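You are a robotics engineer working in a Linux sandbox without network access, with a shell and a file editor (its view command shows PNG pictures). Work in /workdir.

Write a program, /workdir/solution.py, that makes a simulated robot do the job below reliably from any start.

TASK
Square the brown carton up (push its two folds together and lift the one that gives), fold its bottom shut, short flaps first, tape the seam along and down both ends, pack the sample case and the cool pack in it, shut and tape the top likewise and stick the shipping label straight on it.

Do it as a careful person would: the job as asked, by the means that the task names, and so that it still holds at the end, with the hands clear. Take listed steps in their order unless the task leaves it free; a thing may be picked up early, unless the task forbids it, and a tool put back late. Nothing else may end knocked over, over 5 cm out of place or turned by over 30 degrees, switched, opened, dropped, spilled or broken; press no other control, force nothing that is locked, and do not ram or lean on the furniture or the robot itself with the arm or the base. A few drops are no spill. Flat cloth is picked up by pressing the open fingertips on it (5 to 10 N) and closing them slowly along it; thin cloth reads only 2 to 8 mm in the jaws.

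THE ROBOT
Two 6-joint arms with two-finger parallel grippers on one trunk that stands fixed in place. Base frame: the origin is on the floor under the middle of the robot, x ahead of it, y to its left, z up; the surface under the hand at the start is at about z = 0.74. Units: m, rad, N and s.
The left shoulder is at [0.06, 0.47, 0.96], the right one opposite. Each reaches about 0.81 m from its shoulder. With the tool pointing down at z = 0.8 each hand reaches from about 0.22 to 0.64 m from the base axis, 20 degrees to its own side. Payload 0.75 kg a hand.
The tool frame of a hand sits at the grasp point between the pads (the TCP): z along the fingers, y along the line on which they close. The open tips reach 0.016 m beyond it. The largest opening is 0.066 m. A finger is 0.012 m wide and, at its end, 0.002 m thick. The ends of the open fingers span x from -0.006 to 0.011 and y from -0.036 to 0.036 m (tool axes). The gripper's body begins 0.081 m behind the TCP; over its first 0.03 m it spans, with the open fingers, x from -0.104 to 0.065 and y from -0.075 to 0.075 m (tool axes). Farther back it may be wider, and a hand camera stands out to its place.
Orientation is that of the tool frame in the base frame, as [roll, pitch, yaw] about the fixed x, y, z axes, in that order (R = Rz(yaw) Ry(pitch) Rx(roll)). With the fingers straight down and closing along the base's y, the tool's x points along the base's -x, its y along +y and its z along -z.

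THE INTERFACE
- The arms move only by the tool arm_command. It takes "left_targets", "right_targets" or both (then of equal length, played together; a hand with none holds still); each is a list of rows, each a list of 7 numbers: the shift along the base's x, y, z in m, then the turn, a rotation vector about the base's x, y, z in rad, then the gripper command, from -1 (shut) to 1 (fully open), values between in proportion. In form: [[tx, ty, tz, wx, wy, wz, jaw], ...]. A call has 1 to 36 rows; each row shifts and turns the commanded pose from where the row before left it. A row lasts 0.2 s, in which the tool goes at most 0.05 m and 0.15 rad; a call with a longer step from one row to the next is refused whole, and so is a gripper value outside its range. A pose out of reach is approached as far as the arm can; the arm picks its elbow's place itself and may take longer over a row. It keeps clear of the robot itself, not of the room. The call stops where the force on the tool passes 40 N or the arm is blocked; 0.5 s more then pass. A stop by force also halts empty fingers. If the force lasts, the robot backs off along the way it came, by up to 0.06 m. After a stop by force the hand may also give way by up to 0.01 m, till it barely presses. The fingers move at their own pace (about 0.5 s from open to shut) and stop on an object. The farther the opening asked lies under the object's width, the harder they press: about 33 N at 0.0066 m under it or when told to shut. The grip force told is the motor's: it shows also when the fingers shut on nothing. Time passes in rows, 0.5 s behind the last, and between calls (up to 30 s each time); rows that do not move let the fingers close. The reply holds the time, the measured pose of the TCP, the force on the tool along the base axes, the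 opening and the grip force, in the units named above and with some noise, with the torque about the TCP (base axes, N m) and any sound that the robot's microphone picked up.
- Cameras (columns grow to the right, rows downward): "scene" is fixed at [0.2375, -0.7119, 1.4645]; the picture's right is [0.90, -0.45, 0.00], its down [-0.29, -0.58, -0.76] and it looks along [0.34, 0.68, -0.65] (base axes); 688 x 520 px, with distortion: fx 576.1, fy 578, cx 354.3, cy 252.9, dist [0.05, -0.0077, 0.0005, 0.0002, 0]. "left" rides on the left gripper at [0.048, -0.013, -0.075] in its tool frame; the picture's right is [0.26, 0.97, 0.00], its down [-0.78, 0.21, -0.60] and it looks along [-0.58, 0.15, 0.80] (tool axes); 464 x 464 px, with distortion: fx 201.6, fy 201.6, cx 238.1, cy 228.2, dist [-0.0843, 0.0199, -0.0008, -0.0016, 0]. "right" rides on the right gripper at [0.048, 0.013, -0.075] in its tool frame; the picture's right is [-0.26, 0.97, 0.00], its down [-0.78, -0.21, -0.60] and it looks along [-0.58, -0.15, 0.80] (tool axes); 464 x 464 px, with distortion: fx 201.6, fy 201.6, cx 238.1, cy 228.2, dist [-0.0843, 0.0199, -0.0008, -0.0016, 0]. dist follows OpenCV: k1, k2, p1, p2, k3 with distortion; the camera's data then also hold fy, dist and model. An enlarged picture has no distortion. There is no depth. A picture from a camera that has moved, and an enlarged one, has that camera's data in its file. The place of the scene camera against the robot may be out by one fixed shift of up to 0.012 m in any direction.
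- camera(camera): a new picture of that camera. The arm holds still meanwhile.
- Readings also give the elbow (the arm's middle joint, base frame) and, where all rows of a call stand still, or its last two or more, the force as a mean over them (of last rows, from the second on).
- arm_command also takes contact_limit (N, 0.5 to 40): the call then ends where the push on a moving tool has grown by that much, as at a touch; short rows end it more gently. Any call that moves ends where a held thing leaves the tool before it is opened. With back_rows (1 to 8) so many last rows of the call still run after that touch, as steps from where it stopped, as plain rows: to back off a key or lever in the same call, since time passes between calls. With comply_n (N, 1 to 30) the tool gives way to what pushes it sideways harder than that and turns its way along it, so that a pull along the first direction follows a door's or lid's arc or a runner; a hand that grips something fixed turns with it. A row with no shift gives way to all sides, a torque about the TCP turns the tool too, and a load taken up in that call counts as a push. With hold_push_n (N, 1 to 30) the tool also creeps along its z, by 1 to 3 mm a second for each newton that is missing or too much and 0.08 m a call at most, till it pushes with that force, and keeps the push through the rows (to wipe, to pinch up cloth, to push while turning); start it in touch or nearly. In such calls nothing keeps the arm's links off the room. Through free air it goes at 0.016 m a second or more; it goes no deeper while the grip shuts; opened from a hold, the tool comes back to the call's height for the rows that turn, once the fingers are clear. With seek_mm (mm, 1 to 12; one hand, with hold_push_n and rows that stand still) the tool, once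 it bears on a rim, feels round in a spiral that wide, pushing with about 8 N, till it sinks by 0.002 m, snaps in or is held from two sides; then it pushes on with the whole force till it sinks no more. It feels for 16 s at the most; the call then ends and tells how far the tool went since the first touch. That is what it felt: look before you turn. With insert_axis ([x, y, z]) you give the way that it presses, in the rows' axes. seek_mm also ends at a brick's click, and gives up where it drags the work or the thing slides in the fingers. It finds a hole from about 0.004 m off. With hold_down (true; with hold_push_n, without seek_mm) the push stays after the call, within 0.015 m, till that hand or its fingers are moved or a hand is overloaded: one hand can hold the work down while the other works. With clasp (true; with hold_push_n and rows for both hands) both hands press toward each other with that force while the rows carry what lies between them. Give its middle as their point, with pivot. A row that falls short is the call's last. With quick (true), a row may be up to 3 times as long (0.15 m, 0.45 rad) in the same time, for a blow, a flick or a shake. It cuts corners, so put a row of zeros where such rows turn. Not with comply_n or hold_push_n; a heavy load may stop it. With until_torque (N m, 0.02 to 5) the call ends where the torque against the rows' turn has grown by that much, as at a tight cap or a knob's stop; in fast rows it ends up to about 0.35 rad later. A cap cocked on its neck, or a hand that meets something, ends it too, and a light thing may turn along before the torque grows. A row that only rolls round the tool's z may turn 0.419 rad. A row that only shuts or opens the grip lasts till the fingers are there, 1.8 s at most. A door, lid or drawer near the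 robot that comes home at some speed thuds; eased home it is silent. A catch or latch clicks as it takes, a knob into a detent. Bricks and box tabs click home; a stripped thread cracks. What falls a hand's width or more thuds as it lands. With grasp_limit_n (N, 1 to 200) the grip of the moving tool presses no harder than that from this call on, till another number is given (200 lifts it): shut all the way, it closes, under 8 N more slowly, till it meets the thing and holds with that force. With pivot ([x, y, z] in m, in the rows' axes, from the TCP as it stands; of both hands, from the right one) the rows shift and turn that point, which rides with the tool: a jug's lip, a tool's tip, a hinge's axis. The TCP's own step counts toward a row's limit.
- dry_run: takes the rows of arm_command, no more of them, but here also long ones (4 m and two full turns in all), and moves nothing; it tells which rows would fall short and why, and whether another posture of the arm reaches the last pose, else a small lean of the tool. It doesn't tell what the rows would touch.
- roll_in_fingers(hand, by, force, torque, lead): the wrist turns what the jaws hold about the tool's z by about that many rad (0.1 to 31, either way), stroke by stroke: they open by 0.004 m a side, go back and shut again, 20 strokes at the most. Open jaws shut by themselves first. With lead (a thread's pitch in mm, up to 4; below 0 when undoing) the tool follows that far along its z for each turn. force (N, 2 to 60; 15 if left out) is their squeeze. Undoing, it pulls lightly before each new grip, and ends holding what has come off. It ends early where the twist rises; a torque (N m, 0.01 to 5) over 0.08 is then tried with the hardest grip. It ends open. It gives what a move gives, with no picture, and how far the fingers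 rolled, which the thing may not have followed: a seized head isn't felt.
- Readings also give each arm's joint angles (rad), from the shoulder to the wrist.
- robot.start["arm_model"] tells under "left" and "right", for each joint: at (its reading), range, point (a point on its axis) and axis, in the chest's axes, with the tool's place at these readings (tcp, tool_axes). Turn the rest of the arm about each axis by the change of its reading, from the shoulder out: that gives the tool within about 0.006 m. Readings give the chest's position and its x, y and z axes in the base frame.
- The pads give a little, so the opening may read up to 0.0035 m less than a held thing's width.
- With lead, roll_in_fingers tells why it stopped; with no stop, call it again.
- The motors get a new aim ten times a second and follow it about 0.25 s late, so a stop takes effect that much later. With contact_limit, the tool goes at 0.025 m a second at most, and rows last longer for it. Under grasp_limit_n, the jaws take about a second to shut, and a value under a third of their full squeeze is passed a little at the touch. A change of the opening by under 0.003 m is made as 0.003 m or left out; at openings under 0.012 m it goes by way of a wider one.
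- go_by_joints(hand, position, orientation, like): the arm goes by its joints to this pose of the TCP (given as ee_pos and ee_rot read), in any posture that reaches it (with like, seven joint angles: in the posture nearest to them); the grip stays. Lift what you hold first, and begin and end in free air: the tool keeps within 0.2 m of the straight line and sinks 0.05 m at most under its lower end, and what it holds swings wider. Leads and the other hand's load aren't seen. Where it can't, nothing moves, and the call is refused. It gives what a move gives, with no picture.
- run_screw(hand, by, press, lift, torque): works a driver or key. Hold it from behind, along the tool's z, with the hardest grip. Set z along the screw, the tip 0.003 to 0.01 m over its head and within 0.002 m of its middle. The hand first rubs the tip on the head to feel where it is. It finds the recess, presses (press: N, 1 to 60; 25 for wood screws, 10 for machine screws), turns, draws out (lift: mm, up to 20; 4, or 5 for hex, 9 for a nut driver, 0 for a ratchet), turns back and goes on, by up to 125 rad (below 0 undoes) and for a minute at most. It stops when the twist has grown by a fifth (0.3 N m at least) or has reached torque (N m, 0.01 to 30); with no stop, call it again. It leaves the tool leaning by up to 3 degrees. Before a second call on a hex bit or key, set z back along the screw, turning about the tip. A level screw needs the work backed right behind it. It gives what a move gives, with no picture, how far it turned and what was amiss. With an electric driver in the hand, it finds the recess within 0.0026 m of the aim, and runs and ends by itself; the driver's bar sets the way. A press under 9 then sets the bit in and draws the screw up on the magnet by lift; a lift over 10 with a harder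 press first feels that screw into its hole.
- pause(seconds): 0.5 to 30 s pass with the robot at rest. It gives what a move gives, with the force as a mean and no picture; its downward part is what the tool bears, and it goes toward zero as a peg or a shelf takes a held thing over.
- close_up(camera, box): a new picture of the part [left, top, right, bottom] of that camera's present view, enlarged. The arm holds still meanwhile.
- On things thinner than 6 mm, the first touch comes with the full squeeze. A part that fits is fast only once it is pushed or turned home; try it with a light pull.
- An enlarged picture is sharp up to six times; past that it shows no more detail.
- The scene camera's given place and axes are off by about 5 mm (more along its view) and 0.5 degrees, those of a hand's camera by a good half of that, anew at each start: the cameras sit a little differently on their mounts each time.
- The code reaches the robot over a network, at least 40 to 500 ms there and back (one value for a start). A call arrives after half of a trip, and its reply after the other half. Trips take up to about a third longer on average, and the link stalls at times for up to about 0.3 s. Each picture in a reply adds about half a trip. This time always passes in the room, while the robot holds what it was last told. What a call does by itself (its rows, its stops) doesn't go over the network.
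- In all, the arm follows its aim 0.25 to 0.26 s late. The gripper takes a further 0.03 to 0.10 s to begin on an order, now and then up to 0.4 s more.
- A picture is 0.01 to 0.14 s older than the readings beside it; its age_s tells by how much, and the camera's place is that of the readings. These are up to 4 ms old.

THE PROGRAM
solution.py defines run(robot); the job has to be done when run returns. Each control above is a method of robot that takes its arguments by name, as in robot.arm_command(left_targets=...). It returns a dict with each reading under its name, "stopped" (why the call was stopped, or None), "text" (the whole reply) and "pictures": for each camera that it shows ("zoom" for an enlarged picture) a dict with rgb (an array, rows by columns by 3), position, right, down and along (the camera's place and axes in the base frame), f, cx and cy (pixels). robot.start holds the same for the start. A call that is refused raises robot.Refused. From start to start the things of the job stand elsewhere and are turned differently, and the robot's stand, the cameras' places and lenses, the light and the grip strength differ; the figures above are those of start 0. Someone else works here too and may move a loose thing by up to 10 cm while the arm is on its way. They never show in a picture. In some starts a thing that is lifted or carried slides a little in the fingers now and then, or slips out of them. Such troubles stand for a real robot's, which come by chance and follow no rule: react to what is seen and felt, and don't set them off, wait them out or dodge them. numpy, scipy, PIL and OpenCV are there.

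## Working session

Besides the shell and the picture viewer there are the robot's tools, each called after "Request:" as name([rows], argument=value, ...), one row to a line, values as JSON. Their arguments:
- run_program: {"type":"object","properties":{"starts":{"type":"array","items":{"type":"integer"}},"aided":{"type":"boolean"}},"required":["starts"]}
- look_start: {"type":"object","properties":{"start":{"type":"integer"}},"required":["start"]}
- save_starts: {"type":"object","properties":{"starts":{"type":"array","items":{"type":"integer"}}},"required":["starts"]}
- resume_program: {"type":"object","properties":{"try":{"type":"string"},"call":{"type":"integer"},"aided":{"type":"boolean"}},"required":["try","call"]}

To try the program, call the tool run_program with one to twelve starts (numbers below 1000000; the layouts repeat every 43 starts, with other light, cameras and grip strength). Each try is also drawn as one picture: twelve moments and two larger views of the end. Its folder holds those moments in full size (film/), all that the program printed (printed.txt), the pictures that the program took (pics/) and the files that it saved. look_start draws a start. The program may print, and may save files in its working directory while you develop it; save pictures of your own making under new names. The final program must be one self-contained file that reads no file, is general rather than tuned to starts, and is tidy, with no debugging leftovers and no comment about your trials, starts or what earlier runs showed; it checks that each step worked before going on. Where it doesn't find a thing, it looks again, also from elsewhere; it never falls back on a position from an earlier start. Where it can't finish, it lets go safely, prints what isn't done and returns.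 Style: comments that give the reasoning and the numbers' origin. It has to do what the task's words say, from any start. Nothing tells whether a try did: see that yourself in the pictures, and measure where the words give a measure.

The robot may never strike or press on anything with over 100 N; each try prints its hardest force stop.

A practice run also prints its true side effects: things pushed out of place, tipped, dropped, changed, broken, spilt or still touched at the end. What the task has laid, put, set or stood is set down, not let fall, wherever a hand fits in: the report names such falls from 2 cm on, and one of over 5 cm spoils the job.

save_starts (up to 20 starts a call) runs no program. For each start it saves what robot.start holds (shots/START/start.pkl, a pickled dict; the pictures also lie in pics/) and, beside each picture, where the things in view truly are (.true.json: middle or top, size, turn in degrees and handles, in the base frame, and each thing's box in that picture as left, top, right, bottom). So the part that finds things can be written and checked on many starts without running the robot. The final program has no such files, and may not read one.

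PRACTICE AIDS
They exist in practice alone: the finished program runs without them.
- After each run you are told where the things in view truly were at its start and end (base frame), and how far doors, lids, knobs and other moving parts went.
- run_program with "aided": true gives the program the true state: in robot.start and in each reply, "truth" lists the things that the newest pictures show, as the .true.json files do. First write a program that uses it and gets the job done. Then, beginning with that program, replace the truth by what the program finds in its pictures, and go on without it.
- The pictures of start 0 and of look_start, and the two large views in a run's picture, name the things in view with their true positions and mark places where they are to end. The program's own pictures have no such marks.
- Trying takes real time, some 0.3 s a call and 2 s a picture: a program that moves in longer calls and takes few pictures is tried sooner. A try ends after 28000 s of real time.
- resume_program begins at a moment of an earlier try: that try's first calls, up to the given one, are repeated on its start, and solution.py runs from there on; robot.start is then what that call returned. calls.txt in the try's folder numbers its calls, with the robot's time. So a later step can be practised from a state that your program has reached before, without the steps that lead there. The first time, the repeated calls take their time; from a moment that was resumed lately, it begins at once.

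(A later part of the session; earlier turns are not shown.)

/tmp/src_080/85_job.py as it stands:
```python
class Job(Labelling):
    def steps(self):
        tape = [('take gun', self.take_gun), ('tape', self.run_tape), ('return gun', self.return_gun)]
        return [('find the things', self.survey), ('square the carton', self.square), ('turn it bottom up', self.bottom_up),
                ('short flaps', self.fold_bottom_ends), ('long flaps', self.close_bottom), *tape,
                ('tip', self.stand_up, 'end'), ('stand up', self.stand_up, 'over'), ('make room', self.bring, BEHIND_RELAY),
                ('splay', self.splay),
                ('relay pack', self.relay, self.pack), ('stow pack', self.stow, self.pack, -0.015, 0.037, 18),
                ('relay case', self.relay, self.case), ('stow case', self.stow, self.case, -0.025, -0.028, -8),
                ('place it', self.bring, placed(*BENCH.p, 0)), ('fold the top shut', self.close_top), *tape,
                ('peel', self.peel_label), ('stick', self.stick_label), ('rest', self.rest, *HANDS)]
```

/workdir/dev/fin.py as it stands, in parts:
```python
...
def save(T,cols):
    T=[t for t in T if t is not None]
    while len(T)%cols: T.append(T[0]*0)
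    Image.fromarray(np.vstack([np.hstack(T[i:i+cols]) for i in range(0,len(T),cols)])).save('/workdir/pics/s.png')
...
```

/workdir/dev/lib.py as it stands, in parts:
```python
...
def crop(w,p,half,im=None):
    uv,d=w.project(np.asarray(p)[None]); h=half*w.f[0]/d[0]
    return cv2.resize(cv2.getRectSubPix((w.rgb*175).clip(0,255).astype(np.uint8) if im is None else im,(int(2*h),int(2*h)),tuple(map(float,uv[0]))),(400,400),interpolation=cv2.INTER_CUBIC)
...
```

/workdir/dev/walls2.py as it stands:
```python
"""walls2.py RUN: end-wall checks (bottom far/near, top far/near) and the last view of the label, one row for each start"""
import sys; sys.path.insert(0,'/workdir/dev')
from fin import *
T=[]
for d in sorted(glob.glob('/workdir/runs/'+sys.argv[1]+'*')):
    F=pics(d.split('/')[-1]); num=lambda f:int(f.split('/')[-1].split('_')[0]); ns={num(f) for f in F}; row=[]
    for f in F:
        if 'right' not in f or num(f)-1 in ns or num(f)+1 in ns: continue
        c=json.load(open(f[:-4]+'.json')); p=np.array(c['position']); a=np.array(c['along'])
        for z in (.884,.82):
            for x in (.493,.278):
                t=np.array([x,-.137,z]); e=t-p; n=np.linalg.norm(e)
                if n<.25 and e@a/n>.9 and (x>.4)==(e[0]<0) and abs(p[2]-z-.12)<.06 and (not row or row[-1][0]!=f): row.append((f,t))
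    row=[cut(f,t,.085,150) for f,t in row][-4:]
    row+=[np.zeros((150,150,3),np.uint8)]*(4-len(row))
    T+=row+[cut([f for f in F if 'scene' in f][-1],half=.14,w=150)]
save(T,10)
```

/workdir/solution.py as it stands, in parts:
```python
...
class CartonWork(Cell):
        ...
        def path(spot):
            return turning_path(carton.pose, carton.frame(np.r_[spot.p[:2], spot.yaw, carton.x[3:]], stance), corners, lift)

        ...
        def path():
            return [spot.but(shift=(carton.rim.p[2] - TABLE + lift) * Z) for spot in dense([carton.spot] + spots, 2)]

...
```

Request:
run_program(starts=[3390])

```text
start 3390: the program ran to its end; ended at 1264 s after 859 calls; force stops 0; side effects: none; picture: runs/131_start3390/film.png
truly, at the start (base frame, m): brown carton middle [0.375, -0.158, 0.742], turned -83.0 degrees; sample case middle [0.438, 0.145, 0.771], turned -83.0 degrees; brown carton inside top [0.33, -0.163, 0.816], turned -83.0 degrees; cool pack middle [0.335, 0.134, 0.761], turned -83.0 degrees; shipping label middle [0.585, 0.145, 0.815], turned -94.0 degrees; cold goods tray middle [0.387, 0.14, 0.748], turned -83.0 degrees; brown carton left wall middle [0.371, -0.125, 0.748], turned to 2.0 degrees (shut 90.0, open 0.0); brown carton left bottom flap middle [0.288, -0.135, 0.748], turned to 0.0 degrees (shut 90.0, open 0.0); brown carton front bottom flap middle [0.288, -0.168, 0.742], turned to 0.0 degrees (shut 90.0, open 0.0); brown carton left top flap middle [0.454, -0.116, 0.748], turned to 0.0 degrees (shut 90.0, open 0.0); label feeder middle [0.611, 0.143, 0.777], turned -94.0 degrees; brown carton front top flap middle [0.462, -0.147, 0.742], turned to 0.0 degrees (shut 90.0, open 0.0); brown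 carton back bottom flap middle [0.304, -0.312, 0.751], turned to 0.0 degrees (shut 90.0, open 0.0); brown carton back wall middle [0.391, -0.301, 0.751], turned to 178.0 degrees (shut 90.0, open 0.0); brown carton back top flap middle [0.478, -0.291, 0.751], turned to 0.0 degrees (shut 90.0, open 0.0)
truly, at the end (base frame, m): brown carton middle [0.385, -0.216, 0.792], turned 177.0 degrees; shipping label middle [0.383, -0.119, 0.845], turned -94.0 degrees; brown carton front top flap middle [0.386, -0.179, 0.843], turned to 90.1 degrees (shut 90.0, open 0.0); brown carton right top flap middle [0.316, -0.137, 0.839], turned to 89.9 degrees (shut 90.0, open 0.0); cold goods tray middle [0.387, 0.14, 0.748], turned -83.0 degrees; brown carton left top flap middle [0.456, -0.146, 0.839], turned to 89.9 degrees (shut 90.0, open 0.0); brown carton back top flap middle [0.385, -0.104, 0.843], turned to 90.2 degrees (shut 90.0, open 0.0); brown carton right wall middle [0.279, -0.136, 0.792], turned to 87.9 degrees (shut 90.0, open 0.0); red tape gun middle [0.448, -0.518, 0.769], turned 6.0 degrees; brown carton back wall middle [0.387, -0.067, 0.792], turned to 92.1 degrees (shut 90.0, open 0.0); brown carton left wall middle [0.492, -0.147, 0.792], turned to 87.9 degrees (shut 90.0, open 0.0); label feeder middle [0.611, 0.143, 0.777], turned -94.0 degrees
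truly, parts that move: brown carton left wall turns from 90 (shut) to 0 (open) degrees: 2 at the start, 2 to 134.7 on the way, 87.9 at the end; brown carton left bottom flap turns from 90 (shut) to 0 (open) degrees: 0 at the start, 0 to 152.7 on the way, 89.7 at the end; brown carton front bottom flap turns from 90 (shut) to 0 (open) degrees: 0 at the start, -1.9 to 90.4 on the way, 90 at the end; brown carton left top flap turns from 90 (shut) to 0 (open) degrees: 0 at the start, 0 to 147.4 on the way, 89.9 at the end; brown carton front top flap turns from 90 (shut) to 0 (open) degrees: 0 at the start, -70 to 90.4 on the way, 90.1 at the end; brown carton back bottom flap turns from 90 (shut) to 0 (open) degrees: 0 at the start, 0 to 90.4 on the way, 90 at the end; brown carton back wall turns from 90 (shut) to 0 (open) degrees: 178 at the start, 45.3 to 178 on the way, 92.1 at the end; brown carton back top flap turns from 90 (shut) to 0 (open) degrees: 0 at the start, -76.4 to 90.4 on the way, 90.2 at the end
Could not square the carton up: a fingertip has slid over its fold.
The carton is packed, taped and labelled.
```

```bash
cd /workdir && python3 dev/walls2.py 131; cat src/90_run.py; sed -n 1,20p src/85_job.py; sed -n 48,80p src/85_job.py; cat mk.sh rs.sh; grep -n "RESUME" -B2 -A12 dev/*.py | grep -v final_v | head -70
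```

```text
def run(robot):
    cv2.setNumThreads(1)
    job, undone = Job(robot), []
    steps = job.steps()
    for k, (what, step) in enumerate(steps):
        if not job.attempt(what, step):
            undone.append(what)
            # The work can go on with the gun out of its place or the tape in doubt, as long as the hand is free.
            if step not in (job.return_gun, job.check_tape) or job.arm['right'].held:
                job.give_up()
                undone += [what for what, _ in steps[k + 1:]]
                break
    print('Not done: %s.' % '; '.join(undone) if undone else 'The carton is packed, taped and labelled.')
# ---------------------------------------------------------------- the job

class Job(Labelling):

    def steps(self):
        """Each step begins by seeing how things stand, so it can be taken again if it goes wrong."""
        return [('find the things', self.survey),
                ('square the carton up', self.square),
                ('turn it bottom up', self.bottom_up),
                ("fold the bottom's short flaps", self.fold_bottom_ends),
                ("fold the bottom's long flaps", self.close_bottom),
                ('tape the bottom', self.tape_seam),
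                ('lay the tape gun aside', self.return_gun),
                ("see that the bottom's tape goes down both ends", self.check_tape),
                ('tip the carton on its end', partial(self.tip, 'end')),
                ('stand it upright', partial(self.tip, 'over')),
                ('open its top wide', self.open_top),
                ('pack the cool pack', partial(self.stow, self.pack, -0.015, 0.037, 18)),
                ('pack the sample case', partial(self.stow, self.case, -0.025, -0.028, -8)),
                ('fold the top shut', self.close_top),

#!/bin/bash
cd /workdir; cat src/[1-8]*.py dev/debug.py "$@" > solution.py; python3 -m py_compile solution.py
#!/bin/bash
# rs.sh run step until [verbose steps]: build for a resume and print the call number
cd /workdir; R=$(basename runs/$1*); echo "RESUME=('$R',$2); UNTIL=$3; VERBOSE=($4,)" | sed 's/(,)/()/' > dev/cur.py; ./mk.sh dev/cur.py $5
grep -h "^== $2 " runs/$R/log.txt | tail -1; echo $R
dev/cur.py:1:RESUME=('124_start3246',8); UNTIL=11; VERBOSE=(8,9,)
--
dev/debug.py-105-def _init(self,*a,**k): _fit(self,*a,**k); FITS.append(self)
dev/debug.py-106-Fit.__init__=_init
dev/debug.py:107:RESUME=None; UNTIL=99; VERBOSE=(); SNAP=(6,8,9,12,13,15,18)
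dev/debug.py-108-def before(b): pass
dev/debug.py-109-def midway(b,n,jaws):
dev/debug.py-110-    b.n=n; b.reply=b.robot.start; b.note(b.robot.start)
dev/debug.py-111-    for h,j in zip(HANDS,jaws): b.arm[h].goal=b.arm[h].goal.but(jaw=j)
dev/debug.py-112-    b.trim(*HANDS)
dev/debug.py-113-def extra(b): pass
dev/debug.py-114-def run(robot):
dev/debug.py-115-    cv2.setNumThreads(1); sys.stdout=open('log.txt','w',buffering=1); _register(); states={}; first=0
dev/debug.py:116:    if RESUME:
dev/debug.py:117:        old=pickle.load(open(f'/workdir/runs/{RESUME[0]}/states.pkl','rb')); first=RESUME[1]
dev/debug.py-118-        states={k:v for k,v in old.items() if k=='scene' or k<first}; SCENE.append(old['scene'])
dev/debug.py-119-        b=DJob.__new__(DJob); b.__dict__.update(pickle.loads(old[first])); b.robot=robot; b.hist=[]; b.npic=0; b.fixtures=ROOM+b.fixtures[-1:]
dev/debug.py-120-    else:
dev/debug.py-121-        b=DJob(robot); SCENE.append({k:v for k,v in robot.start['pictures']['scene'].items() if k!='rgb'})
dev/debug.py-122-    states['scene']=SCENE[0]; t0=time.time()
dev/debug.py-123-    try:
dev/debug.py-124-        before(b)
dev/debug.py-125-        for i,(what,step) in enumerate(b.steps()):
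dev/debug.py-126-            if i<first: continue
dev/debug.py-127-            states[i]=pickle.dumps(b.state()); print('== %d %s (call %d, t %.0f, real %.0f)'%(i,what,b.n,b.reply['t'],time.time()-t0))
dev/debug.py-128-            if i>=UNTIL: break
dev/debug.py-129-            b.verbose=i in VERBOSE
```

View /workdir/runs/131_start3390/film.png

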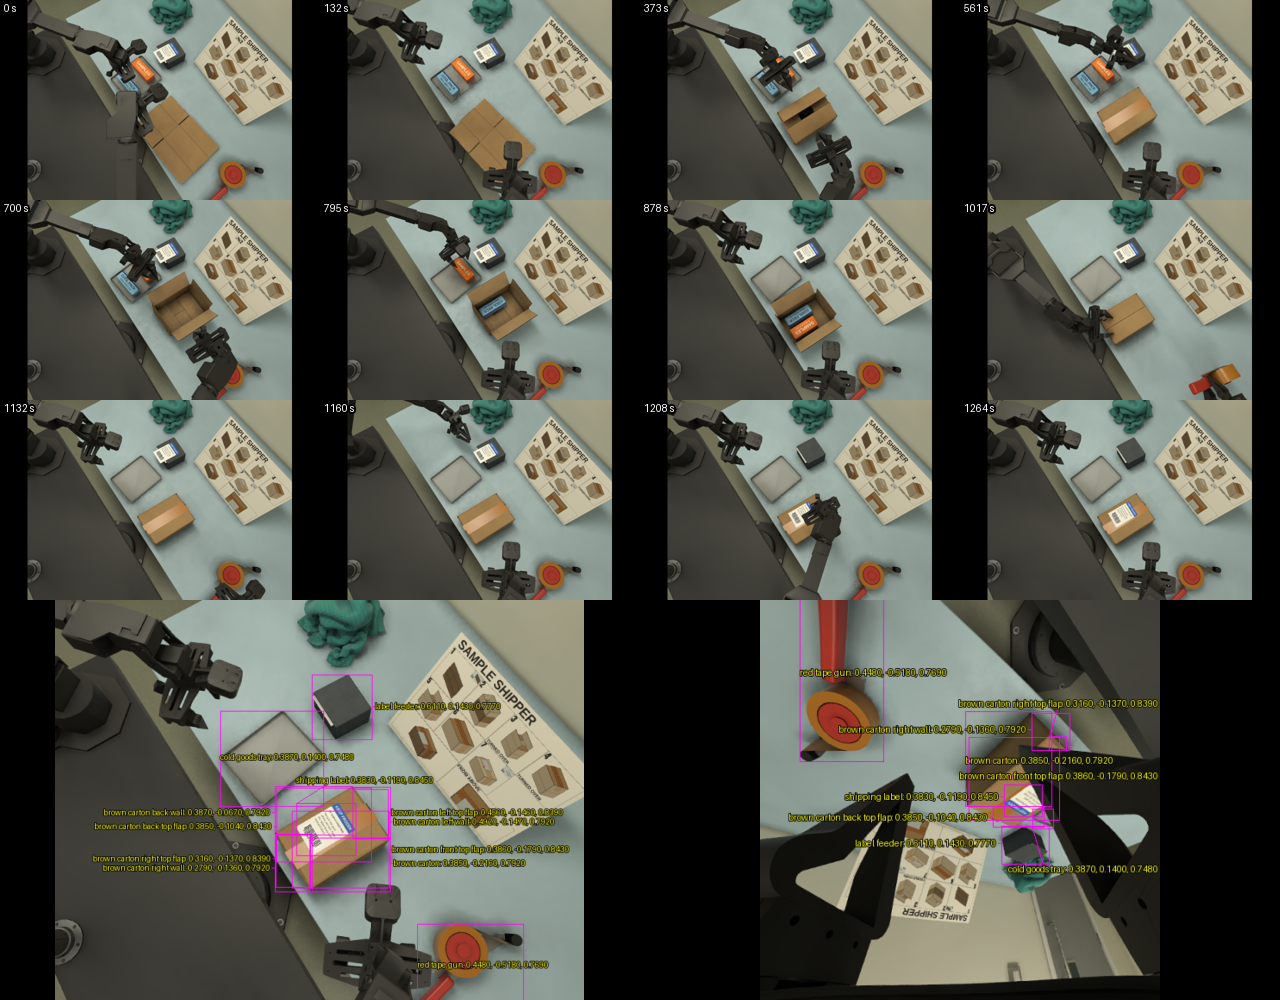

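```bash
cd /workdir && cmp solution.py dev/final_v7.py && python3 - <<'E'
from PIL import Image, ImageDraw
import os
w=Image.open('pics/s.png').convert('RGB'); w=w.crop((0,0,min(w.width,1500),150))
L=[('130_start3356',333),('130_start3356',754),('130_start3388',327),('130_start3388',737),('130_start3381',361)]
S=Image.new('RGB',(1500,450))
for k,(r,n) in enumerate(L):
    for m in (n,n-6,n+1,n-1):
        f='runs/%s/pics/%03d_right.png'%(r,m)
        if os.path.exists(f):
            i=Image.open(f).convert('RGB').resize((300,300)); ImageDraw.Draw(i).text((3,3),'%s %d'%(r[-4:],m),fill='yellow'); S.paste(i,(300*k,0)); break
S.paste(w,(0,300)); S.save('pics/last.png')
E
```

```text
(no output)
```

View /workdir/pics/last.png

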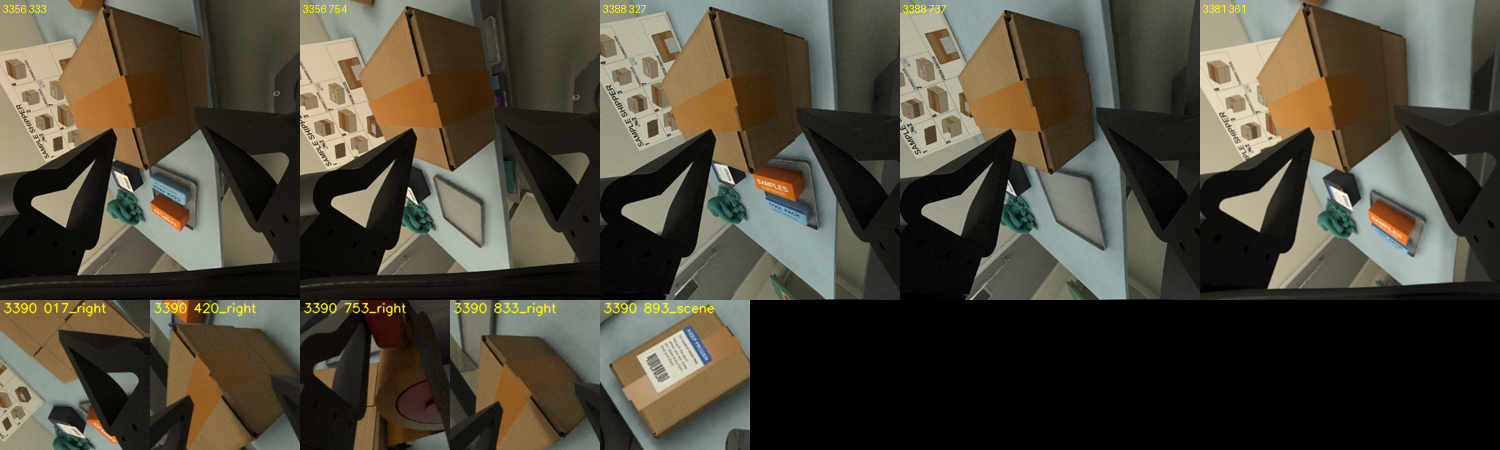

